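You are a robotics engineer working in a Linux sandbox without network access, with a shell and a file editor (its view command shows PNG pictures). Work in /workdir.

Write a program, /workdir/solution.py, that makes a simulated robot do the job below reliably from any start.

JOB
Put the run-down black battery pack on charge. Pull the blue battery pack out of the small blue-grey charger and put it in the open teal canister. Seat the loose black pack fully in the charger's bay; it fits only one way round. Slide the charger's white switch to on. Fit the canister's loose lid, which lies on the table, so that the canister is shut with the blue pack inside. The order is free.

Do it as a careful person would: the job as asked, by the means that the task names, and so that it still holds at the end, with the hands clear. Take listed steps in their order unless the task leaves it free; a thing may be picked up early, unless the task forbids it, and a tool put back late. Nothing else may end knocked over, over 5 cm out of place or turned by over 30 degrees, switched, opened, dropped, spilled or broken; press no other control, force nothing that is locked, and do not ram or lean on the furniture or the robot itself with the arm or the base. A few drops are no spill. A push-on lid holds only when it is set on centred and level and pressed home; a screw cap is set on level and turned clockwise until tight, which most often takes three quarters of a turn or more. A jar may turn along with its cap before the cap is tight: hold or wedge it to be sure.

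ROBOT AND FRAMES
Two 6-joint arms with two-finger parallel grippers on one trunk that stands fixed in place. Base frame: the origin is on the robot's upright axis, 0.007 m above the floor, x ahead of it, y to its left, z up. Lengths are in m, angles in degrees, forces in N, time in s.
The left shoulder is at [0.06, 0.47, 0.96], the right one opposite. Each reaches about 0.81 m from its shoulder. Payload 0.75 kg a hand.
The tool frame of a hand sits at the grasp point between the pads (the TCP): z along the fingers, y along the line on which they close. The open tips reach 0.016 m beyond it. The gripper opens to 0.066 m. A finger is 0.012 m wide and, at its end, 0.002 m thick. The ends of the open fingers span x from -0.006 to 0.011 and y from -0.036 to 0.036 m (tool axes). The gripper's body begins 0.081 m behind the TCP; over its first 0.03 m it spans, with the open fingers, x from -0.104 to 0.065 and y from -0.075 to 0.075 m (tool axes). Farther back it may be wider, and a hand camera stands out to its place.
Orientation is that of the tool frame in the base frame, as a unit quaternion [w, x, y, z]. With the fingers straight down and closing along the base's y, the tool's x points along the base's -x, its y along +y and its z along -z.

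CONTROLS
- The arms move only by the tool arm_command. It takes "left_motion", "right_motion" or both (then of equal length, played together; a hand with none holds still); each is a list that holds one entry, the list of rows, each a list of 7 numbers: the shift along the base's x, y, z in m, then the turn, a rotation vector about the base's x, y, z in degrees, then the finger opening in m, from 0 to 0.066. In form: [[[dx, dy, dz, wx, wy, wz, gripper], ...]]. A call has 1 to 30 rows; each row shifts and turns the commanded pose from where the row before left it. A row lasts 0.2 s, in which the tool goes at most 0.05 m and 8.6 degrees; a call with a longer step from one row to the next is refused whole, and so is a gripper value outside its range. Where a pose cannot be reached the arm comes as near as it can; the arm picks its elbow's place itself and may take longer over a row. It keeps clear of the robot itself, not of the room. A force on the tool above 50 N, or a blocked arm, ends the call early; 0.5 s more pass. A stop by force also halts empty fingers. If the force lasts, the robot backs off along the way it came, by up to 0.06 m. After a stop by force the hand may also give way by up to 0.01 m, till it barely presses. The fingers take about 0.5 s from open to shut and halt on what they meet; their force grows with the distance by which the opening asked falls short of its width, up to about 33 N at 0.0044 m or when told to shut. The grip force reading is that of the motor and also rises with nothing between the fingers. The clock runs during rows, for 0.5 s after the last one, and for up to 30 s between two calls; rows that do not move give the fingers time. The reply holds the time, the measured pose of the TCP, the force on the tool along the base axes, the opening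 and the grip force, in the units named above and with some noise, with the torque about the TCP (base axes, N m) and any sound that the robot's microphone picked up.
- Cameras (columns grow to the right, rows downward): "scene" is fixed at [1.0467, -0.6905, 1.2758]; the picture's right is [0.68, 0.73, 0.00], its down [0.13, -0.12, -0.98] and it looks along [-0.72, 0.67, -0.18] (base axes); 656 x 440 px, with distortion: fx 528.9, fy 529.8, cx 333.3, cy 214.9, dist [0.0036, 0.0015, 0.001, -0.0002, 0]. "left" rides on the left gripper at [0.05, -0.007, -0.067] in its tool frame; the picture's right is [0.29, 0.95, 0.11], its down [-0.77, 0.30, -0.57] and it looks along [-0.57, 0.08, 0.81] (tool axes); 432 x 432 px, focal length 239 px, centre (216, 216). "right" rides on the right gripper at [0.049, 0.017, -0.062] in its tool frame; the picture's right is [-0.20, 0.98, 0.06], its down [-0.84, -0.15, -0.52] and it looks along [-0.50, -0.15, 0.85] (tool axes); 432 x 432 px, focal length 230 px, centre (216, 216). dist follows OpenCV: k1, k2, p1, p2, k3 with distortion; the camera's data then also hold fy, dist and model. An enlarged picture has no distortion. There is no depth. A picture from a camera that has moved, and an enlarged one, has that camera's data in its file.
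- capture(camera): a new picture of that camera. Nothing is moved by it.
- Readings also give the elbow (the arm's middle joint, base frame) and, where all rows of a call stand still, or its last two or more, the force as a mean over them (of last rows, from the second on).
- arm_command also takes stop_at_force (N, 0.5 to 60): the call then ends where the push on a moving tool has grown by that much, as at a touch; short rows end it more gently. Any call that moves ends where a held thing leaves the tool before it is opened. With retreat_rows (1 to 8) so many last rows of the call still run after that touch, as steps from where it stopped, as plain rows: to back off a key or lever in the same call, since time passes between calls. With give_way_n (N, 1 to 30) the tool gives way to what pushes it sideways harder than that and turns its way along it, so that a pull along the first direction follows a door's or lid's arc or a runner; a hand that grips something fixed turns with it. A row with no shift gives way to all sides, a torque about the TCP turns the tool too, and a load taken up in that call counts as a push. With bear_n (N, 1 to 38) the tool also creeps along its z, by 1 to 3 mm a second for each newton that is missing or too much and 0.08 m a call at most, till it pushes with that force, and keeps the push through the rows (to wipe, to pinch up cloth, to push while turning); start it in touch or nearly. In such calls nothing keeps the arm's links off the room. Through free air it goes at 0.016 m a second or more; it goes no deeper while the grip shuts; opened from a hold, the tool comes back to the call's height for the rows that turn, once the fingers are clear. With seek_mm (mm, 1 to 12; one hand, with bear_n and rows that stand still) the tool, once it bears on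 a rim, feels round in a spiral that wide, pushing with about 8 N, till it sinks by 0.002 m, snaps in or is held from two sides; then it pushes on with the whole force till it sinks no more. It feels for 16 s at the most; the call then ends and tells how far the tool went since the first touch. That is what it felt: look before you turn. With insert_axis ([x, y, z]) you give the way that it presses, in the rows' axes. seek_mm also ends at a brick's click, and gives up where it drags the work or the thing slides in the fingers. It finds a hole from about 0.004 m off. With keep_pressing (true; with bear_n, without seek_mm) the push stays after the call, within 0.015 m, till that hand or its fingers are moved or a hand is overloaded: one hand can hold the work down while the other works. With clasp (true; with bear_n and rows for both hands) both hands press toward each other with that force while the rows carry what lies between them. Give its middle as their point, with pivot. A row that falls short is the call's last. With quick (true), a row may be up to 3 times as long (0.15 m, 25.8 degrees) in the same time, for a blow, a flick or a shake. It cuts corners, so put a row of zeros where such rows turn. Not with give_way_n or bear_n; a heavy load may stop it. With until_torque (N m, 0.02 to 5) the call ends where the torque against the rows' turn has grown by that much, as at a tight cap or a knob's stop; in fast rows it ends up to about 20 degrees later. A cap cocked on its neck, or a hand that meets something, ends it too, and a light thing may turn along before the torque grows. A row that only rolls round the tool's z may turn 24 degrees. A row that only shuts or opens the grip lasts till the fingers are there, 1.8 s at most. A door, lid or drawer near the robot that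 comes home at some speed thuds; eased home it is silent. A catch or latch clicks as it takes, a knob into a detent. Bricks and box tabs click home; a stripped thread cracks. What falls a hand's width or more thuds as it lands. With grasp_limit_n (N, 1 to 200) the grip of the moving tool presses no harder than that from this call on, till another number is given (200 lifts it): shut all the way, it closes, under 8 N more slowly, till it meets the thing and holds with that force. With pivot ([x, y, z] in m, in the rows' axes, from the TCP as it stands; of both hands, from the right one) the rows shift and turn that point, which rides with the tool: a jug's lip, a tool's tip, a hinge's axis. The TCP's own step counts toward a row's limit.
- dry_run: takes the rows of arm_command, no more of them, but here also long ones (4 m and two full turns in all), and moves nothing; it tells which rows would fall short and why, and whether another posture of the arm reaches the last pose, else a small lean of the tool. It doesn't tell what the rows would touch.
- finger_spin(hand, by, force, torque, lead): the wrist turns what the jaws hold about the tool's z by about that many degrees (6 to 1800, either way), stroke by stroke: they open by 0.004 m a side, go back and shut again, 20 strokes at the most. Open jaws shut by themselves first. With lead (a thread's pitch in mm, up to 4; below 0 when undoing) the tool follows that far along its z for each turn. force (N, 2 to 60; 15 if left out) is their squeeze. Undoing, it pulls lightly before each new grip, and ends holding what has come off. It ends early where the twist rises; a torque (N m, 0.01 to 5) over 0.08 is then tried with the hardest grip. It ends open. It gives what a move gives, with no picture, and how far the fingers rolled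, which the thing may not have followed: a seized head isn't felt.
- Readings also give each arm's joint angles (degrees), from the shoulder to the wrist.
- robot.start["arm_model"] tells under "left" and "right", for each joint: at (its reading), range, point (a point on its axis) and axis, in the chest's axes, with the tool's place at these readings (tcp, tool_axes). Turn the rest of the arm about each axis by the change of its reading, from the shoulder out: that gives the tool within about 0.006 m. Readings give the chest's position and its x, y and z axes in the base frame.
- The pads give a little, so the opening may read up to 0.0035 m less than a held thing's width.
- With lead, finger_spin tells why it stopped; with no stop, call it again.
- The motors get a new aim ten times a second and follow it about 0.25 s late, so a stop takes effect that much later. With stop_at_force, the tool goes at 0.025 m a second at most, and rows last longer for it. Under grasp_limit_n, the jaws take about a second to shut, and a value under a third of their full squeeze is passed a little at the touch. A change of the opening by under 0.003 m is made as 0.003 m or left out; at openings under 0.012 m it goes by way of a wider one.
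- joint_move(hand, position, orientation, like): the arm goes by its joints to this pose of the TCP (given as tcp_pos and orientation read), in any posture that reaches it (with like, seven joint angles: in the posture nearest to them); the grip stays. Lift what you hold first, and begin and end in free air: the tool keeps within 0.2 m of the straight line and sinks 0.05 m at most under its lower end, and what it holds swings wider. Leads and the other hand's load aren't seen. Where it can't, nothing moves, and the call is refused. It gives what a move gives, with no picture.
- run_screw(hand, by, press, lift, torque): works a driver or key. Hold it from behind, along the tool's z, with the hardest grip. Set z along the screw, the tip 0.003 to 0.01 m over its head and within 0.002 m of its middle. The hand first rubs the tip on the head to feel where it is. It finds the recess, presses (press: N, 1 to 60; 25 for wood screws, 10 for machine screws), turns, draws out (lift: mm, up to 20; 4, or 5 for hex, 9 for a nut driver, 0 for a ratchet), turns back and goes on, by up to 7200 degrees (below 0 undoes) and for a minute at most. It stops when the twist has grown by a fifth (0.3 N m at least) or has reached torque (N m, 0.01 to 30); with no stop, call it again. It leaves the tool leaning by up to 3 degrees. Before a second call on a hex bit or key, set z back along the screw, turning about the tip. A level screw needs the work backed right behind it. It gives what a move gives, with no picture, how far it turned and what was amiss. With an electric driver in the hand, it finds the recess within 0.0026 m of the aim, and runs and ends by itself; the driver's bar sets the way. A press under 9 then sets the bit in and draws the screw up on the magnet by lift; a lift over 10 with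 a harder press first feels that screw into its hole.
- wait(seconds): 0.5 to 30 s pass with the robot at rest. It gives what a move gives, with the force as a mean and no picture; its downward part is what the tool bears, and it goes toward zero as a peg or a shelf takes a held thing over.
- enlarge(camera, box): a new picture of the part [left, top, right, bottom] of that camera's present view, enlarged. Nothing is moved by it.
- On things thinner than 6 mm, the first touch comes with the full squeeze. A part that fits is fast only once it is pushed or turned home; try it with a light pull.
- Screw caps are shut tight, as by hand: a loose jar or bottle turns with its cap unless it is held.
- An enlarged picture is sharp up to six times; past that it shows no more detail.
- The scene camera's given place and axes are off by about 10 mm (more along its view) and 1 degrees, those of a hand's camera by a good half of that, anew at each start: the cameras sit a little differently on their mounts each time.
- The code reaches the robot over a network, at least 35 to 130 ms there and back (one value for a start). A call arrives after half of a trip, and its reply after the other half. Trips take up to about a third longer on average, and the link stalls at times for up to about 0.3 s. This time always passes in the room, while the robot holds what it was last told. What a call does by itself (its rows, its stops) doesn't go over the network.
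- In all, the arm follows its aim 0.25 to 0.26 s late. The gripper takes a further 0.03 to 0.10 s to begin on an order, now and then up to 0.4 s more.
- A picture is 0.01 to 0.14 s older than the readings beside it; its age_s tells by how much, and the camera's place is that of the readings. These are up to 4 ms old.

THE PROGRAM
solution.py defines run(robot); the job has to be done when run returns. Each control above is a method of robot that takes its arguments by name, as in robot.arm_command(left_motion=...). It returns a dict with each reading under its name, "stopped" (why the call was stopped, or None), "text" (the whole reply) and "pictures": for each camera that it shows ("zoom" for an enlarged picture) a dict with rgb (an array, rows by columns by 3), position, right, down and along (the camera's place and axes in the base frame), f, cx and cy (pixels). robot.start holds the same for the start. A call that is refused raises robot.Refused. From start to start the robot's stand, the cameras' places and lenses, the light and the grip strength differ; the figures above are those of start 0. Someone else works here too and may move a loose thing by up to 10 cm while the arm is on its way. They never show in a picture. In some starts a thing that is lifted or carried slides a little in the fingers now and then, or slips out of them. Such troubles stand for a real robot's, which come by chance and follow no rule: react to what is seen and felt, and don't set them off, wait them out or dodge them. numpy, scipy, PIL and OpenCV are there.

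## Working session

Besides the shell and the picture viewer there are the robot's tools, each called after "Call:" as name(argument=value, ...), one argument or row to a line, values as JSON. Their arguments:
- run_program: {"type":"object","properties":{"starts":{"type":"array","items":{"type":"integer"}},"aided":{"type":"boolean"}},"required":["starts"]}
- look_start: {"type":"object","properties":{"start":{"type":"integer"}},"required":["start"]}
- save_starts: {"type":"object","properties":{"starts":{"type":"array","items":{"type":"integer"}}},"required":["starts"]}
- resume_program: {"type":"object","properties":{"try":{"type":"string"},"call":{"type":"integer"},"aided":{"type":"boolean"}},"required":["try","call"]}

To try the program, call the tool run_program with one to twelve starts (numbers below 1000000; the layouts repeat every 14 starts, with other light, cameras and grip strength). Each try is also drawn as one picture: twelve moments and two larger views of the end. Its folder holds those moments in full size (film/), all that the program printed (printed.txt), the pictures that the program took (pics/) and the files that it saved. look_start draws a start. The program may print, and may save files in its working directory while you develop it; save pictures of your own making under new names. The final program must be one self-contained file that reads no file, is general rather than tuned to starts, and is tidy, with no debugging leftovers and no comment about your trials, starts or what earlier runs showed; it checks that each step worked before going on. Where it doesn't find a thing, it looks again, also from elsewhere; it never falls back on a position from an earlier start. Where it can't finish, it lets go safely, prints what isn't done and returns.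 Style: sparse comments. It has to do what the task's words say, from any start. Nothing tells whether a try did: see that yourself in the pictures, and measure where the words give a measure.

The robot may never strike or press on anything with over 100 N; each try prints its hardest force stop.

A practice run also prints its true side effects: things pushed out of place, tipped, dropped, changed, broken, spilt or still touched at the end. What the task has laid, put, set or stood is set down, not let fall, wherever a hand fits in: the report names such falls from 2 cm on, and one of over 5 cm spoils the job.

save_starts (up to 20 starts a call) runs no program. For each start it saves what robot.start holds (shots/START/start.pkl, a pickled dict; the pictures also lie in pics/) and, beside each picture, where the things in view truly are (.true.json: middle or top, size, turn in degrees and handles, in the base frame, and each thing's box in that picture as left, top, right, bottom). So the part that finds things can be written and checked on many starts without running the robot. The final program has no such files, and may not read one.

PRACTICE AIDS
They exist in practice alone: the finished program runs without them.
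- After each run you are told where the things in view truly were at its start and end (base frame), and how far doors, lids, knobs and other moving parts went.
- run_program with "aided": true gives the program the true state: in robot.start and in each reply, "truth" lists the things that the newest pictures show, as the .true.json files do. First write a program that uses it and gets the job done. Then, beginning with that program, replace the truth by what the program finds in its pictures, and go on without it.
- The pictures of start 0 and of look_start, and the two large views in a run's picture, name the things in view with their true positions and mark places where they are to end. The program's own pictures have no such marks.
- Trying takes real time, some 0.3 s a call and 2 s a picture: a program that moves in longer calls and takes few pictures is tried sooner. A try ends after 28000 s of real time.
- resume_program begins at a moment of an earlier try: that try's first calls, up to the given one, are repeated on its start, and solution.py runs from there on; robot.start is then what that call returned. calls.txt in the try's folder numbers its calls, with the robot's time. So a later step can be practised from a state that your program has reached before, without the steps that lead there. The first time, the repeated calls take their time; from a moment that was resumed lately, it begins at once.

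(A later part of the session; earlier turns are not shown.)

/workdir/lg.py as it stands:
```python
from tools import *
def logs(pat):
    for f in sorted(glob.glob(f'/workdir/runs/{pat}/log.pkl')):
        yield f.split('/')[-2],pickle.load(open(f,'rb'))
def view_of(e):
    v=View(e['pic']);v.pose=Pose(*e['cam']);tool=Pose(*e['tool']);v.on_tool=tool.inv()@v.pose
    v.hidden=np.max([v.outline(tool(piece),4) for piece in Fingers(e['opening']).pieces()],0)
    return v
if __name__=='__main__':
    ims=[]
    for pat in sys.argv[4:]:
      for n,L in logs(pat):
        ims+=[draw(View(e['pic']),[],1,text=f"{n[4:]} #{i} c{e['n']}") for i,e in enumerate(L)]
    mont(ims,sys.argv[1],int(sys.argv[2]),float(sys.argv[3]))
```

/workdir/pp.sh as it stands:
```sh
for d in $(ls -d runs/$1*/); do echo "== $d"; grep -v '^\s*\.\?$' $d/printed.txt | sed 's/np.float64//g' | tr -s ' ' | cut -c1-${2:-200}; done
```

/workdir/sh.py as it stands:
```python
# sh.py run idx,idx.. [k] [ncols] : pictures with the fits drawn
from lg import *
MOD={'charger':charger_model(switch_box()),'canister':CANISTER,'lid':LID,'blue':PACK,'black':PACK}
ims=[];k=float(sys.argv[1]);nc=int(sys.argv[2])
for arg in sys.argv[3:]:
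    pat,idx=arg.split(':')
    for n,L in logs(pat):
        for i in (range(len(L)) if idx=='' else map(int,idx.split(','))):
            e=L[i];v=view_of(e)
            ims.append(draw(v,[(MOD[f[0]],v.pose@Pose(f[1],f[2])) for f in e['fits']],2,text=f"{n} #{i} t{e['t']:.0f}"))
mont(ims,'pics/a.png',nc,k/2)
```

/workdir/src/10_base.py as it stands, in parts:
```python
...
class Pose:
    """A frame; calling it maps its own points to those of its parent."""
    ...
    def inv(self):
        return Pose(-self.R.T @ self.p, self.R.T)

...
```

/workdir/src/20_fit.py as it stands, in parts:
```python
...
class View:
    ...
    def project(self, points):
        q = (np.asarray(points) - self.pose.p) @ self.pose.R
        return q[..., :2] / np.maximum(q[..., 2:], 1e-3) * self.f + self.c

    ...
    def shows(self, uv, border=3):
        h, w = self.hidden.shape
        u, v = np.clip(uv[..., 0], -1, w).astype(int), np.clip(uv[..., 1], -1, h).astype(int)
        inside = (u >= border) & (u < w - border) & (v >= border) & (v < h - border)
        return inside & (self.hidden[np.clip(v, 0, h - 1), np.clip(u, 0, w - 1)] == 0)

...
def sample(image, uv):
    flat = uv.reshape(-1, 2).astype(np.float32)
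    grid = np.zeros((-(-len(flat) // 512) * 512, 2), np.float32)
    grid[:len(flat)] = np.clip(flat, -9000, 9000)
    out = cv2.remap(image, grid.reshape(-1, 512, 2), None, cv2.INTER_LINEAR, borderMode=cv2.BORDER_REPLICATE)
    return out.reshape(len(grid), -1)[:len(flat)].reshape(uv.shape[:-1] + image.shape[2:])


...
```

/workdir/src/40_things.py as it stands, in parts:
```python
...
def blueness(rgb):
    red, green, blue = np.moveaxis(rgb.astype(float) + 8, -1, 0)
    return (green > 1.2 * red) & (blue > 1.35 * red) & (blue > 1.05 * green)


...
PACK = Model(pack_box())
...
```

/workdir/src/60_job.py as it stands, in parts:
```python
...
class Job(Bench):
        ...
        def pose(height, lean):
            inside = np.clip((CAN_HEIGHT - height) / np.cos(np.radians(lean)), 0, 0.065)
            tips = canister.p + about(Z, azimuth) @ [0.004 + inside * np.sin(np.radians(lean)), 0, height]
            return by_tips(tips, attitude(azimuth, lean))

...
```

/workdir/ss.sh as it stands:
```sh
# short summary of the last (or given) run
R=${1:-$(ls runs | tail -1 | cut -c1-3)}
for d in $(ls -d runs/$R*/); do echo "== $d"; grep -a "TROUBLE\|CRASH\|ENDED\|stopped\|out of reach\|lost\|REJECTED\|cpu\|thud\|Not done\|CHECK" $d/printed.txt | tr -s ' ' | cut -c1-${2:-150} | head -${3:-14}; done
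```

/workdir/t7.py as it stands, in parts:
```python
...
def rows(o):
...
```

Call:
run_program(
  starts=[15,3,4,5],
  aided=true,
)

```text
start 15: the program ran to its end; ended at 213 s after 97 calls; force stops 0; side effects: spare battery is still touched; picture: runs/025_start15/film.png
truly, at the start (base frame, m): battery charger middle [0.59, -0.219, 0.911], turned -96.0 degrees; blue battery pack middle [0.61, -0.221, 0.941], turned -96.0 degrees; canister middle [0.468, -0.045, 0.96], turned -96.0 degrees; black battery pack middle [0.423, -0.259, 0.907], turned -95.0 degrees; charger bay top [0.61, -0.221, 0.926], turned -96.0 degrees; charger switch middle [0.56, -0.228, 0.929], slid to 0.0 (shut 0.0, open 0.014); wooden word sign middle [0.642, 0.509, 0.943], turned -109.0 degrees; battery charger cord middle [0.553, -0.43, 0.904]
truly, at the end (base frame, m): battery charger middle [0.59, -0.22, 0.911], turned -97.0 degrees; blue battery pack middle [0.309, -0.284, 1.176], turned -72.0 degrees; canister middle [0.468, -0.045, 0.96], turned -96.0 degrees; black battery pack middle [0.423, -0.259, 0.907], turned -95.0 degrees; charger bay top [0.609, -0.223, 0.926], turned -97.0 degrees; charger switch middle [0.56, -0.229, 0.929], slid to 0.0 (shut 0.0, open 0.014); battery charger cord middle [0.552, -0.431, 0.904]; wooden word sign middle [0.642, 0.509, 0.943], turned -109.0 degrees
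truly, parts that move: charger switch slides from 0 (shut) to 14 (open) mm: 0 at the start, 0 to 0 on the way, 0 at the end; pig spring turns from -25 (shut) to 25 (open) degrees: -0 at the start, -0 to -0 on the way, -0 at the end; yellow pig body turns from -22 (shut) to 22 (open) degrees: 0 at the start, 0 to 0 on the way, 0 at the end
                                                                                                                                                                                                                                                                                                                                                                                                                                                                                                                                                                                                                                                                                                                                                                                                                                                                                                                                                                                                                                                                                                                                                                                                                                                                                                                                                                                                                                                                                                                                                                                                                                                                                                                                                                                                                                                                                                                                                                                                                                                                                                                                          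                                                                                                                                                                                                                                                                                                                                                                                                                                                        .

start 3: the program ran to its end; ended at 207 s after 97 calls; force stops 0; side effects: spare battery is still touched; picture: runs/025_start3/film.png
truly, at the start (base frame, m): battery charger middle [0.594, -0.115, 0.922], turned -86.0 degrees; blue battery pack middle [0.614, -0.114, 0.952], turned -86.0 degrees; canister middle [0.443, 0.035, 0.971], turned -86.0 degrees; black battery pack middle [0.414, -0.192, 0.918], turned -80.0 degrees; charger bay top [0.614, -0.114, 0.937], turned -86.0 degrees; charger switch middle [0.567, -0.129, 0.94], slid to 0.0 (shut 0.0, open 0.014); wooden word sign middle [0.485, 0.64, 0.947], turned -64.0 degrees; battery charger cord middle [0.596, -0.329, 0.915]; battery charger plug middle [0.667, -0.431, 0.943], turned -86.0 degrees
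truly, at the end (base frame, m): battery charger middle [0.585, -0.118, 0.922], turned -86.0 degrees; blue battery pack middle [0.296, -0.245, 1.184], turned -64.0 degrees; canister middle [0.443, 0.035, 0.971], turned -86.0 degrees; black battery pack middle [0.414, -0.192, 0.918], turned -80.0 degrees; charger bay top [0.605, -0.117, 0.937], turned -86.0 degrees; charger switch middle [0.558, -0.132, 0.94], slid to 0.0 (shut 0.0, open 0.014); wooden word sign middle [0.485, 0.64, 0.947], turned -64.0 degrees; battery charger cord middle [0.592, -0.332, 0.915]
truly, parts that move: charger switch slides from 0 (shut) to 14 (open) mm: 0 at the start, 0 to 0 on the way, 0 at the end; pig spring turns from -25 (shut) to 25 (open) degrees: -0 at the start, -0 to -0 on the way, -0 at the end; yellow pig body turns from -22 (shut) to 22 (open) degrees: 0 at the start, 0 to 0 on the way, 0 at the end
                                                                                                                                                                                                                                                                                                                                                                                                                                                                                                                                                                                                                                                                                                                                                                                                                                                                                                                                                                                                                                                                                                                                                                                                                                                                                                                                                                                                                                                                                                                                                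                                                                                                                                                                                                                                                                                                                                                                                                                                                                                                                                                                                                                                                                                                                                                                                                                                                                                                                                                                                                                                                  .

start 4: the program ran to its end; ended at 137 s after 64 calls; force stops 0; side effects: spare battery is still touched; picture: runs/025_start4/film.png
truly, at the start (base frame, m): battery charger middle [0.611, -0.273, 0.918], turned -95.0 degrees; blue battery pack middle [0.631, -0.274, 0.947], turned -95.0 degrees; canister middle [0.485, -0.101, 0.966], turned -95.0 degrees; black battery pack middle [0.44, -0.34, 0.914], turned -110.0 degrees; charger bay top [0.631, -0.274, 0.933], turned -95.0 degrees; charger switch middle [0.582, -0.282, 0.936], slid to 0.0 (shut 0.0, open 0.014)
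truly, at the end (base frame, m): battery charger middle [0.604, -0.275, 0.918], turned -94.0 degrees; blue battery pack middle [0.306, -0.347, 1.208], turned -76.0 degrees; canister middle [0.485, -0.101, 0.966], turned -95.0 degrees; black battery pack middle [0.44, -0.34, 0.914], turned -110.0 degrees; charger bay top [0.624, -0.276, 0.933], turned -94.0 degrees; charger switch middle [0.575, -0.285, 0.936], slid to 0.0 (shut 0.0, open 0.014); battery charger cord middle [0.575, -0.486, 0.911]
truly, parts that move: charger switch slides from 0 (shut) to 14 (open) mm: 0 at the start, 0 to 0 on the way, 0 at the end
                                                                                                                                                                                                                                                                                                                                                                                                                                                                                                                                                                                                                                                                                                                                                                                                                                                                                                                                                                                                                                                                                                                                                                                                                                                                                                                                                                                                                                                                                                                                                                                                                                                                                                                                                                                                                                            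                                                                                                                                                                                                                                                                                                                                                                                                                                                                                                                                                                                                                                                                                                                                                      .

start 5: the program ran to its end; ended at 79 s after 40 calls; force stops 0; side effects: none; picture: runs/025_start5/film.png
truly, at the start (base frame, m): battery charger middle [0.611, 0.121, 0.916], turned -84.0 degrees; blue battery pack middle [0.631, 0.124, 0.945], turned -84.0 degrees; canister middle [0.454, 0.265, 0.964], turned -84.0 degrees; black battery pack middle [0.438, 0.0, 0.912], turned -71.0 degrees; charger bay top [0.631, 0.124, 0.931], turned -84.0 degrees; charger switch middle [0.584, 0.106, 0.934], slid to 0.0 (shut 0.0, open 0.014); lid middle [0.599, 0.345, 0.919], turned -60.0 degrees
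truly, at the end (base frame, m): battery charger middle [0.603, 0.123, 0.916], turned -84.0 degrees; blue battery pack middle [0.489, 0.085, 0.909], turned -95.0 degrees; canister middle [0.454, 0.265, 0.964], turned -84.0 degrees; black battery pack middle [0.438, 0.0, 0.912], turned -71.0 degrees; charger bay top [0.623, 0.125, 0.931], turned -84.0 degrees; charger switch middle [0.576, 0.108, 0.934], slid to 0.0 (shut 0.0, open 0.014); battery charger cord middle [0.619, -0.092, 0.909]; lid middle [0.599, 0.345, 0.919], turned -60.0 degrees; cactus middle [0.777, -0.052, 0.976], turned -40.0 degrees; pen pot middle [0.82, 0.106, 0.949], turned 116.0 degrees; battery charger plug middle [0.696, -0.191, 0.937], turned -84.0 degrees
truly, parts that move: charger switch slides from 0 (shut) to 14 (open) mm: 0 at the start, 0 to 0 on the way, 0 at the end
                                                                                                                                                                                                                                                                                                                                                                                                                                                                                                                                                                                                                                                                                                                                                                                                                                                                                                                                                                                                                                                                                                                                                                                                                                                                                                                                                                                                                                                                                                                                                                                          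                                                                                                                                                                                                                                                                                                                                                                                                                                                                                                                                                                                                                                                                                                                                                                                                                                                                                                                                                                                                        .
```

```bash
cd /workdir && ./ss.sh
```

```text
== runs/025_start15/
[92|43] TROUBLE the black keeps moving
[150|69] TROUBLE the black keeps moving
[209|95] TROUBLE the black keeps moving
[213|97] ENDED gave up
[213|97] cpu 23.9 pics 40
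== runs/025_start3/
[86|43] TROUBLE the black keeps moving
[145|69] TROUBLE the black keeps moving
[203|95] TROUBLE the black keeps moving
[207|97] ENDED gave up
[207|97] cpu 29.8 pics 39
== runs/025_start4/
[106|50] TROUBLE the black keeps moving
[130|60] TROUBLE no room for the hand at the black
[134|62] TROUBLE no room for the hand at the black
[137|64] ENDED gave up
[137|64] cpu 14.4 pics 22
== runs/025_start5/
[40|19] !! stopped in row 10 (left hand): the held thing left the tool; the commanded pose is now the measured one
[40|19] TROUBLE the arm was stopped
[65|30] TROUBLE the fingers missed the blue
[75|38] TROUBLE the fingers missed the blue
[79|40] ENDED gave up
[79|40] cpu 7.9 pics 7
```

```bash
cd /workdir && ./pp.sh 025_start15 150 | sed -n 16,24p; ./pp.sh 025_start5 150 | sed -n 14,34p; python3 sh.py 0.8 4 025_start15:4,6 025_start3:4 025_start5:5
```

```text
[36|19] look#3 : HELD 0.85 d[ 0.2 0. -1.7] r[ 0.1 -1.8 -0. ] tilt 1/3
[36|19] STEP stow_blue
[41|21] look#4 black : HELD 0.97 d[-2.1 0.5 -0.6] r[ 0.3 -3.4 0.3] tilt 3/2 charg 0.89/3[1 2 3]
[45|23] look#5 black : HELD 0.89 d[-0.2 -0.1 0.3] r[ 0.2 -1.3 -0.3] tilt 3/1 canis 0.93/0[0 0 3] black 0.86/2[2 0 3]
[50|25] look#6 black : HELD 0.95 d[ 0. -0.1 0.1] r[-0.5 1. 0.1] tilt 1/3 charg 0.88/2[1 1 4]
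[55|27] look#7 black : HELD 0.86 d[-0.2 0. 0. ] r[-0.2 0.2 -0.1] tilt 3/1 canis 0.95/0[0 0 4] black 0.93/1[ 2 -1 4]
[60|29] look#8 black : HELD 0.96 d[ 0. 0. -0.1] r[ 0.2 -0. -0.2] tilt 0/2 charg 0.88/1[1 1 4]
[64|31] look#9 black : HELD 0.90 d[ 0.7 0.4 -0.3] r[ 0.1 -0.5 0.3] tilt 3/1 canis 0.95/0[0 0 4] black 0.88/1[ 2 -1 4]
[69|33] look#10 black : HELD 0.93 d[0.2 0.1 0. ] r[ 0.4 -0.6 -0.1] tilt 0/3 charg 0.87/1[1 1 4]
[35|16] bear 0 o42.2 z939.5 L39 F13 [21 0 31] yaw 0 tilt 2/0 @[603 123 916]
[37|17] lift 0.03 o42.2 z965.8 L39 F-6 [20 1 57] yaw 0 tilt 3/0 @[603 123 916]
[37|18] look#3 : HELD 0.93 d[ 0.3 0. -0.5] r[-0.6 3.6 0.3] tilt 3/3
[37|18] STEP stow_blue
[40|19] !! stopped in row 10 (left hand): the held thing left the tool; the commanded pose is now the measured one
[40|19] TROUBLE the arm was stopped
[41|20] grip 0 o0.0 z993.5 L36 F-6 [ 18 -183 -55] yaw -10 tilt 90/0 @[454 265 964]
[43|21] grip 0.066 o65.6 z993.2 L36 F-4 [ 18 -183 -55] yaw -10 tilt 90/0 @[454 265 964]
[45|22] lift 0.03 o65.6 z1033.8 L37 F-7 [ 18 -183 -55] yaw -10 tilt 90/0 @[454 265 964]
[45|22] STEP stow_blue
[45|23] look#4 blue : charg 0.92/1[-14 -4 -4] blue 0.88/1[-9 -3 -4]
[60|27] look#5 blue : lid 0.91/2[-11 -4 -6] blue 0.79/11[-12 -6 -7] black 0.81/6[-15 -7 -9]
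[63|29] settle [0 0 1] o44.5 z925.2 L8 F3 [ 18 -183 -55] yaw -10 tilt 90/0 @[454 265 964]
[65|30] grip 0 o28.9 z925.3 L8 F4 [ 18 -183 -55] yaw -11 tilt 90/0 @[454 265 964]
[65|30] TROUBLE the fingers missed the blue
[66|31] grip 0.066 o66.0 z926.6 L8 F-7 [ 18 -183 -55] yaw -11 tilt 90/0 @[454 265 964]
[68|32] lift 0.03 o66.0 z955.5 L9 F-6 [ 18 -183 -55] yaw -11 tilt 90/0 @[454 265 964]
[68|32] STEP stow_blue
[70|34] look#6 blue : lid 0.92/6[-12 -6 -8] blue 0.82/6[-14 -6 -8] black 0.79/3[-15 -7 -8]
[74|37] settle [ 0 0 -3][ 0 0 -1] o44.9 z924.5 L8 F-6 [ 18 -183 -55] yaw -11 tilt 90/0 @[454 265 964]
[75|38] grip 0 o28.9 z926.5 L8 F0 [ 16 -183 -54] yaw -11 tilt 90/0 @[454 265 964]
```

View /workdir/pics/a.png

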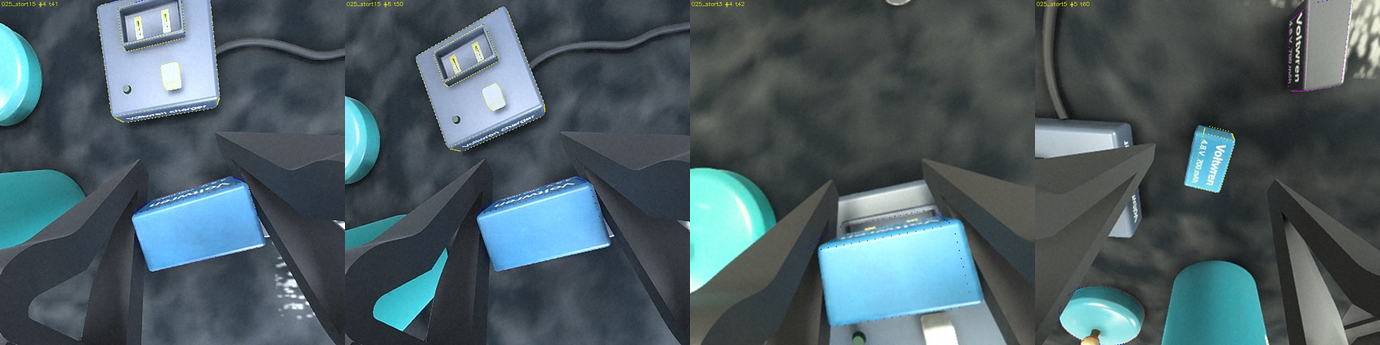

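```bash
cd /workdir
cat > t10.py <<'E'
from lg import *
ims=[];rows=[]
for n,L in logs('0[12]*'):
    if int(n[:3])<14: continue
    for e in L:
        if 'fits' not in e or 'cam' not in e: continue
        v=None
        for f in e['fits']:
            if f[0] in('black','blue') and f[3]>0.9:
                v=v or view_of(e);P=v.pose@Pose(f[1],f[2]);eye=P.inv()(v.pose.p)
                g=np.dstack([*np.meshgrid(*[np.linspace(-0.65,0.65,9)]*2),np.ones((9,9))]);b=PACK.parts[0]
                c=sample(v.rgb,v.project(P(b.mid+b.half*g))).reshape(-1,3).mean(0)+8;rows.append((f[0],c[1]/c[0],c[2]/c[0],c[2]/c[1]))
                s=np.sign(eye[0])
                if f[0]=='black' and abs(eye[0])/np.linalg.norm(eye)>0.5 and np.linalg.norm(eye)<0.3:
                    yy,zz=np.meshgrid(np.linspace(-.023,.023,138)*s,np.linspace(.03,0,90));uv=v.project(P(np.dstack([0*yy+.012*s,yy,zz])))
                    if v.shows(uv).all(): ims.append(Image.fromarray(sample(v.rgb,uv)))
for k in('black','blue'):
    a=np.array([r[1:] for r in rows if r[0]==k]);print(k,len(a),a.min(0),a.max(0))
print(len(ims))
ims=[i.resize((276,180)) for i in ims[::max(1,len(ims)//3)][:3]]
for pat,i in(('024_start7',9),('021_start14',12)):
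    for n,L in logs(pat):
        v=view_of(L[i]);im=v.rgb.copy();m=blueness(im);im[m&(np.indices(m.shape).sum(0)%2==0)]=(255,0,0);ims.append(Image.fromarray(im).resize((276,276)))
W=Image.new('RGB',(276*len(ims),276))
for k,i in enumerate(ims):W.paste(i,(276*k,0))
W.save('pics/a.png')
E
python3 t10.py
```

```text
black 67 [0.876  0.8717 0.9546] [1.1183 1.2122 1.1171]
blue 65 [1.2988 1.4242 1.0862] [1.8264 2.3687 1.3731]
2
```

View /workdir/pics/a.png

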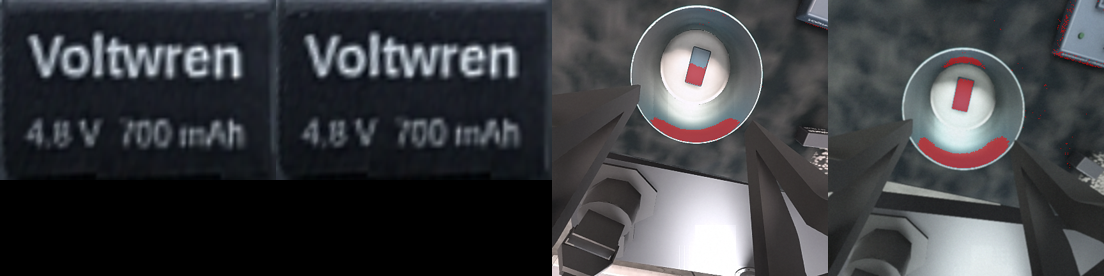

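```bash
cd /workdir && ls && cat src/10_base.py src/20_fit.py
```

```text
an1.py
an2.py
b.sh
dev.py
kin.py
lg.py
lib0.py
lst.py
main.py
mont.py
obs.pkl
pics
pp.sh
runs
sh.py
shots
solution.py
src
src_old
ss.sh
start0
t1.py
t10.py
t2.py
t3.py
t4.py
t5.py
t6.py
t7.py
t8.py
t9.py
tools.py
"""Swaps the pack in the charger, switches the charger on and shuts the old pack in the canister."""
import contextlib
import copy
import itertools

import cv2
import numpy as np
from scipy.spatial.transform import Rotation

X, Y, Z = np.eye(3)
OPEN = 0.066
TIP = 0.016


class Trouble(Exception):
    """A step did not work."""


def unit(v):
    return v / (np.linalg.norm(v, axis=-1, keepdims=True) + 1e-12)


def turn(vector):
    return Rotation.from_rotvec(vector).as_matrix()


def about(axis, degrees):
    return turn(np.radians(degrees) * np.asarray(axis))


def rotvec(R):
    return Rotation.from_matrix(R).as_rotvec()


def swing(a, b):
    """The smallest rotation that takes direction a to direction b."""
    axis = np.cross(a, b)
    return turn(unit(axis) * np.arctan2(np.linalg.norm(axis), a @ b))


def wrap(degrees, period=360):
    return (degrees + period / 2) % period - period / 2


def heading(v):
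    return np.degrees(np.arctan2(v[1], v[0]))


def angle(a, b):
    return np.degrees(np.arccos(np.clip(unit(a) @ unit(b), -1, 1)))


class Pose:
    """A frame; calling it maps its own points to those of its parent."""

    def __init__(self, p=(0, 0, 0), R=np.eye(3)):
        self.p, self.R = np.array(p, float), np.array(R, float)

    def __call__(self, points):
        return np.asarray(points) @ self.R.T + self.p

    def __matmul__(self, other):
        return Pose(self(other.p), self.R @ other.R)

    def inv(self):
        return Pose(-self.R.T @ self.p, self.R.T)

    def shifted(self, d):
        return Pose(self.p + d, self.R)

    def turned(self, R, centre):
        return Pose(centre + R @ (self.p - centre), R @ self.R)

    @property
    def yaw(self):
        return heading(self.R[:, 1]) - 90

    @property
    def tilt(self):
        return angle(self.R[:, 2], Z)


# ---------------------------------------------------------------- pictures and edge fitting

class View:
    """A picture with its pinhole camera."""

    def __init__(self, picture):
        rgb = np.ascontiguousarray(picture["rgb"], dtype=np.uint8)
        self.f, self.c = picture["f"], np.array([picture["cx"], picture["cy"]]) - 0.5
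        if "dist" in picture:
            K = np.array([[self.f, 0, self.c[0]], [0, picture.get("fy", self.f), self.c[1]], [0, 0, 1]])
            flat = K.copy()
            flat[1, 1] = self.f
            rgb = cv2.undistort(rgb, K, np.array(picture["dist"], float), None, flat)
        axes = np.column_stack([picture[k] for k in ("right", "down", "along")])
        self.pose = Pose(picture["position"], Rotation.from_matrix(axes).as_matrix())
        self.rgb = rgb
        self.tone = cv2.GaussianBlur(np.sqrt(rgb.astype(np.float32) + 20) * 20, (0, 0), 0.7)
        self.hidden = np.zeros(rgb.shape[:2], np.uint8)

    def project(self, points):
        q = (np.asarray(points) - self.pose.p) @ self.pose.R
        return q[..., :2] / np.maximum(q[..., 2:], 1e-3) * self.f + self.c

    def rays(self, uv):
        q = (np.asarray(uv, float) - self.c) / self.f
        return np.concatenate([q, np.ones_like(q[..., :1])], -1) @ self.pose.R.T

    def at_height(self, uv, z):
        d = self.rays(uv)
        return self.pose.p + d * (z - self.pose.p[2]) / np.minimum(d[..., 2:], -1e-3)

    def shows(self, uv, border=3):
        h, w = self.hidden.shape
        u, v = np.clip(uv[..., 0], -1, w).astype(int), np.clip(uv[..., 1], -1, h).astype(int)
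        inside = (u >= border) & (u < w - border) & (v >= border) & (v < h - border)
        return inside & (self.hidden[np.clip(v, 0, h - 1), np.clip(u, 0, w - 1)] == 0)

    def outline(self, points, margin=0):
        mask = np.zeros_like(self.hidden)
        hull = cv2.convexHull(np.clip(self.project(points), -9000, 9000).round().astype(np.int32))
        cv2.fillConvexPoly(mask, hull, 1)
        if margin:
            cv2.polylines(mask, [hull], True, 1, 2 * margin)
        return mask


def sample(image, uv):
    flat = uv.reshape(-1, 2).astype(np.float32)
    grid = np.zeros((-(-len(flat) // 512) * 512, 2), np.float32)
    grid[:len(flat)] = np.clip(flat, -9000, 9000)
    out = cv2.remap(image, grid.reshape(-1, 512, 2), None, cv2.INTER_LINEAR, borderMode=cv2.BORDER_REPLICATE)
    return out.reshape(len(grid), -1)[:len(flat)].reshape(uv.shape[:-1] + image.shape[2:])


def edge_rows(points, tangents, weight):
    """Edges are rows of point, tangent and weight."""
    return np.column_stack([points, np.broadcast_to(tangents, points.shape), np.broadcast_to(weight, len(points))])


def line(a, b, n):
    return a + np.outer((np.arange(n) + 0.5) / n, np.subtract(b, a))


def outside(excess):
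    """Signed distance to a shape from how far points lie beyond each of its extents."""
    return np.linalg.norm(np.maximum(excess, 0), axis=1) + np.minimum(excess.max(1), 0)


class Box:
    """A box with rounded edges."""

    def __init__(self, low, high, radius, weight=1.0, crease=0.3, foot=0.5):
        self.mid, self.half = np.add(low, high) / 2, np.subtract(high, low) / 2
        self.radius, self.weight, self.crease, self.foot = radius, weight, crease, foot

    def corners(self):
        return self.mid + self.half * np.array(list(itertools.product((-1, 1), repeat=3)))

    def skin(self):
        grid = np.array(list(itertools.product(*(np.linspace(-1, 1, int(h / 0.006) + 2) for h in self.half))))
        return self.mid + self.half * grid[np.abs(grid).max(1) == 1]

    def gap(self, points):
        return outside(np.abs(points - self.mid) - self.half)

    def edges(self, eye):
        rows, core, axes = [], self.half - self.radius, np.eye(3)
        for k, si, sj in itertools.product(range(3), (-1, 1), (-1, 1)):
            i, j = (k + 1) % 3, (k + 2) % 3
            ni, nj = si * axes[i], sj * axes[j]
            centre = self.mid + ni * core[i] + nj * core[j]
            reach = np.linalg.norm(eye - centre)
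            facing = sorted(((eye - centre) @ n - self.radius) / reach for n in (ni, nj))
            if facing[1] <= 0 or 0 < facing[0] < 0.12:
                continue
            if facing[0] > 0:
                out, weight = unit(ni + nj), self.crease
            else:
                out = unit(np.cross(axes[k], eye - centre))
                out, weight = out * np.sign(out @ (ni + nj)), self.foot if (ni + nj)[2] < 0 else 1.0
            span = axes[k] * (core[k] - 0.0005)
            count = int(np.clip(core[k] / 0.0012, 4, 24))
            rows.append(edge_rows(line(centre - span, centre + span, count) + out * self.radius,
                                  axes[k], weight * self.weight))
        return np.vstack(rows) if rows else np.zeros((0, 7))

    def hides(self, eye, points):
        d = points - eye + 1e-9
        half = self.half + 0.0004
        a, b = (self.mid - half - eye) / d, (self.mid + half - eye) / d
        enter, leave = np.minimum(a, b).max(1), np.maximum(a, b).min(1)
        return (enter < leave) & (enter < 0.985)


class Round:
    """An upright convex solid of revolution, given as (radius, height) pairs and seen from above."""

    def __init__(self, profile, weight=1.0, count=72):
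        self.r, self.z = np.array(profile).T
        phi = np.linspace(0, 2 * np.pi, count, endpoint=False)
        self.out, self.weight = np.column_stack([np.cos(phi), np.sin(phi), 0 * phi]), weight

    def ring(self, r, z):
        return self.out * np.reshape(r, (-1, 1)) + Z * np.reshape(z, (-1, 1))

    def corners(self):
        return np.vstack([self.ring(r, z) for r, z in zip(self.r, self.z)])

    skin = corners

    def gap(self, points):
        away = np.linalg.norm(points[:, :2], axis=1)
        return outside(np.column_stack([away - self.r.max(), points[:, 2] - self.z[-1]]))

    def edges(self, eye):
        k = np.argmax(np.arctan2(self.r - (self.out @ eye)[:, None], eye[2] - self.z), 1)
        return edge_rows(self.ring(self.r[k], self.z[k]), np.cross(Z, self.out), self.weight)

    def hides(self, eye, points):
        t = (self.z[:, None] - eye[2]) / (points[:, 2] - eye[2] + 1e-9)
        crossing = eye[:2] + t[..., None] * (points - eye)[:, :2]
        return ((t > 0) & (t < 0.985) & (np.linalg.norm(crossing, axis=2) < self.r[:, None] + 0.001)).any(0)


class Tube(Round):
    """An open cylinder: its rim, and the foot and flanks where they show."""

    def gap(self, points):
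        away = np.linalg.norm(points[:, :2], axis=1)
        return outside(np.column_stack([np.abs(away - self.r[-1]) - 0.001, points[:, 2] - self.z[-1]]))

    def edges(self, eye):
        r, height, away = self.r[-1], self.z[-1], np.linalg.norm(eye[:2])
        tangents = np.cross(Z, self.out)
        rows = [edge_rows(self.ring(r, height), tangents, 1.0),
                edge_rows(self.ring(r, 0.002), tangents, 1.0)[self.out @ eye > r + 0.01]]
        if away > r + 0.02:
            for side in (-1, 1):
                foot = about(Z, heading(eye) + side * np.degrees(np.arccos(r / away))) @ X * r
                rows.append(edge_rows(line(foot + 0.005 * Z, foot + 0.85 * height * Z, 20), Z, 1.0))
        return np.vstack(rows)


class Model:
    """A rigid thing made of parts that hide each other."""

    def __init__(self, *parts):
        self.parts = parts

    def corners(self):
        return np.vstack([part.corners() for part in self.parts])

    def skin(self):
        return np.vstack([part.skin() for part in self.parts])

    def gap(self, points):
        return min(part.gap(points).min() for part in self.parts)

    def edges(self, eye):
        rows = []
        for part in self.parts:
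            e = part.edges(eye)
            for other in self.parts:
                if other is not part and len(e):
                    e = e[~other.hides(eye, e[:, :3])]
            rows.append(e[e[:, 6] > 0])
        return np.vstack(rows)


def match_edges(view, model, pose, reach):
    """For each visible model edge point: its place, its normal in the picture, the offset to the seen edge, weights."""
    e = model.edges(pose.inv()(view.pose.p))
    e = e[view.shows(view.project(pose(e[:, :3])))]
    if not len(e):
        return np.zeros((0, 3)), np.zeros((0, 2)), np.zeros(0), np.zeros(0), np.zeros(0)
    points = pose(e[:, :3])
    uv = view.project(points)
    along = unit(view.project(pose(e[:, :3] + 1e-4 * e[:, 3:6])) - uv)
    normal = along[:, ::-1] * [1, -1]
    steps = np.arange(-reach - 1, reach + 1.01, 0.5)
    grid = uv[:, None] + steps[:, None] * normal[:, None]
    profile = np.mean([sample(view.tone, grid + k * along[:, None]) for k in (-2, -1, 0, 1, 2)], 0)
    slope = np.linalg.norm(profile[:, 2:] - profile[:, :-2], axis=2)
    left, mid, right = slope[:, :-2], slope[:, 1:-1], slope[:, 2:]
    steps = steps[2:-2]
    peaks = np.where((mid >= left) & (mid > right), mid, 0)
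    best = np.arange(len(e)), np.argmax(np.sqrt(peaks) * np.exp(-0.7 * (steps / reach) ** 2), 1)
    bend = np.minimum(left[best] - 2 * mid[best] + right[best], -1e-6)
    offset = steps[best[1]] + np.clip(0.25 * (left[best] - right[best]) / bend, -0.25, 0.25)
    return points, normal, offset, e[:, 6], np.clip((peaks[best] - 1.5) / 5, 0, 1)


def fit(views, model, start, slack, first=None, reaches=(6, 4, 3, 2, 2, 1.5)):
    """Moves the model onto the pictures' edges.

    slack: how far the start may be off, in m along and in degrees about the base axes.
    The result carries `score`, the share of the visible edges that were found, their `count`,
    and the covariance `spread`.
    """
    views = views if isinstance(views, list) else [views]
    prior = np.diag(1 / np.r_[slack[:3], np.radians(slack[3:])] ** 2)
    pose = first or start
    for reach in reaches:
        rows = []
        for view in views:
            points, normal, offset, weight, strength = match_edges(view, model, pose, reach)
            q = (points - view.pose.p) @ view.pose.R
            inward = -(normal * q[:, :2]).sum(1) / q[:, 2]
            g = (np.column_stack([normal, inward]) * view.f / q[:, 2:]) @ view.pose.R.T
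            rows.append(np.column_stack([g, np.cross(points - pose.p, g), offset, weight * strength]))
        rows = np.vstack(rows)
        J, offset, weight = rows[:, :6], rows[:, 6], rows[:, 7]
        drift = np.r_[pose.p - start.p, rotvec(pose.R @ start.R.T)]
        step = np.zeros(6)
        for scale in reach * np.array([1, 0.6, 0.4, 0.3, 0.3]):
            w = weight / (1 + ((offset - J @ step) / scale) ** 2) ** 2 / reach ** 2
            spread = np.linalg.inv(J.T @ (J * w[:, None]) + prior)
            step = spread @ (J.T @ (w * offset) - prior @ drift)
        pose = Pose(pose.p + step[:3], turn(step[3:]) @ pose.R)
    found = total = 0
    for view in views:
        _, _, offset, weight, strength = match_edges(view, model, pose, 2.5)
        found += (weight * strength * np.exp(-0.5 * offset ** 2)).sum()
        total += weight.sum()
    pose.score, pose.count, pose.spread = found / max(total, 1), total, spread
    return pose


def polish(views, model, start, slack, first=None, tries=12, enough=0.88):
    """The best of several fits, each begun a little off the best so far."""
    best, rng = fit(views, model, start, slack, first), np.random.default_rng(0)
    middle = model.corners().mean(0)
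    for _ in range(tries):
        if best.score > enough:
            break
        off = rng.normal(size=6) * np.minimum(slack, [0.002, 0.002, 0.004, 3, 3, 2])
        first = best.turned(turn(np.radians(off[3:])), best(middle)).shifted(off[:3])
        best = max(best, fit(views, model, start, slack, first), key=lambda f: f.score)
    return best


def edge_field(tone):
    """Saturated edge strength as a vector at twice the gradient's angle."""
    dx, dy = (cv2.Sobel(tone, cv2.CV_32F, *order) / 8 for order in ((1, 0), (0, 1)))
    energy = (dx * dx + dy * dy).sum(2)
    return np.dstack([(dx * dx - dy * dy).sum(2), 2 * (dx * dy).sum(2)]) / (energy + 60)[..., None]


def search(view, model, centre, level, radius, yaws, keep=3):
    """Likely level poses of a model round `centre`, from a template of its edges `level` above its origin."""
    z = centre[2] + level
    height = view.pose.p[2] - z
    if height < 0.02:
        return []
    cell = max(1.5 * np.linalg.norm(view.pose.p - [centre[0], centre[1], z]) / view.f, radius / 170)
    templates = []
    for yaw in yaws:
        pose = Pose(centre, about(Z, yaw))
        e = model.edges(pose.inv()(view.pose.p))
        e = e[np.abs(e[:, 2] - level) < max(0.009, 2 * cell * height / radius)]
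        a, b = (view.at_height(view.project(pose(e[:, :3] + k * e[:, 3:6])), z) for k in (0, 1e-4))
        templates.append(((a - centre)[:, :2] / cell, 2 * np.arctan2((a - b)[:, 0], (b - a)[:, 1]), e[:, 6]))
    arm = int(min(max(np.abs(t[0]).max(initial=1) for t in templates), 250)) + 2
    reach = int(radius / cell) + 1
    axis = np.arange(-arm - reach, arm + reach + 1) * cell
    gx, gy = np.meshgrid(axis + centre[0], axis + centre[1])
    uv = view.project(np.dstack([gx, gy, np.full_like(gx, z)]))
    field = edge_field(sample(view.tone, uv)) * view.shows(uv)[..., None]
    scores = []
    for spots, phase, weight in templates:
        kernel = np.zeros((2 * arm + 1, 2 * arm + 1, 2), np.float32)
        u, v = np.clip(spots.round().astype(int) + arm, 0, 2 * arm).T
        np.add.at(kernel, (v, u), np.column_stack([np.cos(phase), np.sin(phase)]) * weight[:, None])
        scores.append(cv2.matchTemplate(field.astype(np.float32), kernel, cv2.TM_CCORR) / max(weight.sum(), 1))
    best, which, found = np.max(scores, 0), np.argmax(scores, 0), []
    while len(found) < keep and best.max() > 0.12:
        v, u = np.unravel_index(best.argmax(), best.shape)
        found.append(Pose(centre + np.array([u - reach, v - reach, 0]) * cell, about(Z, yaws[which[v, u]])))
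        cv2.circle(best, (int(u), int(v)), int(np.clip(radius / 6, 0.003, 0.012) / cell) + 1, 0, -1)
    return found
```

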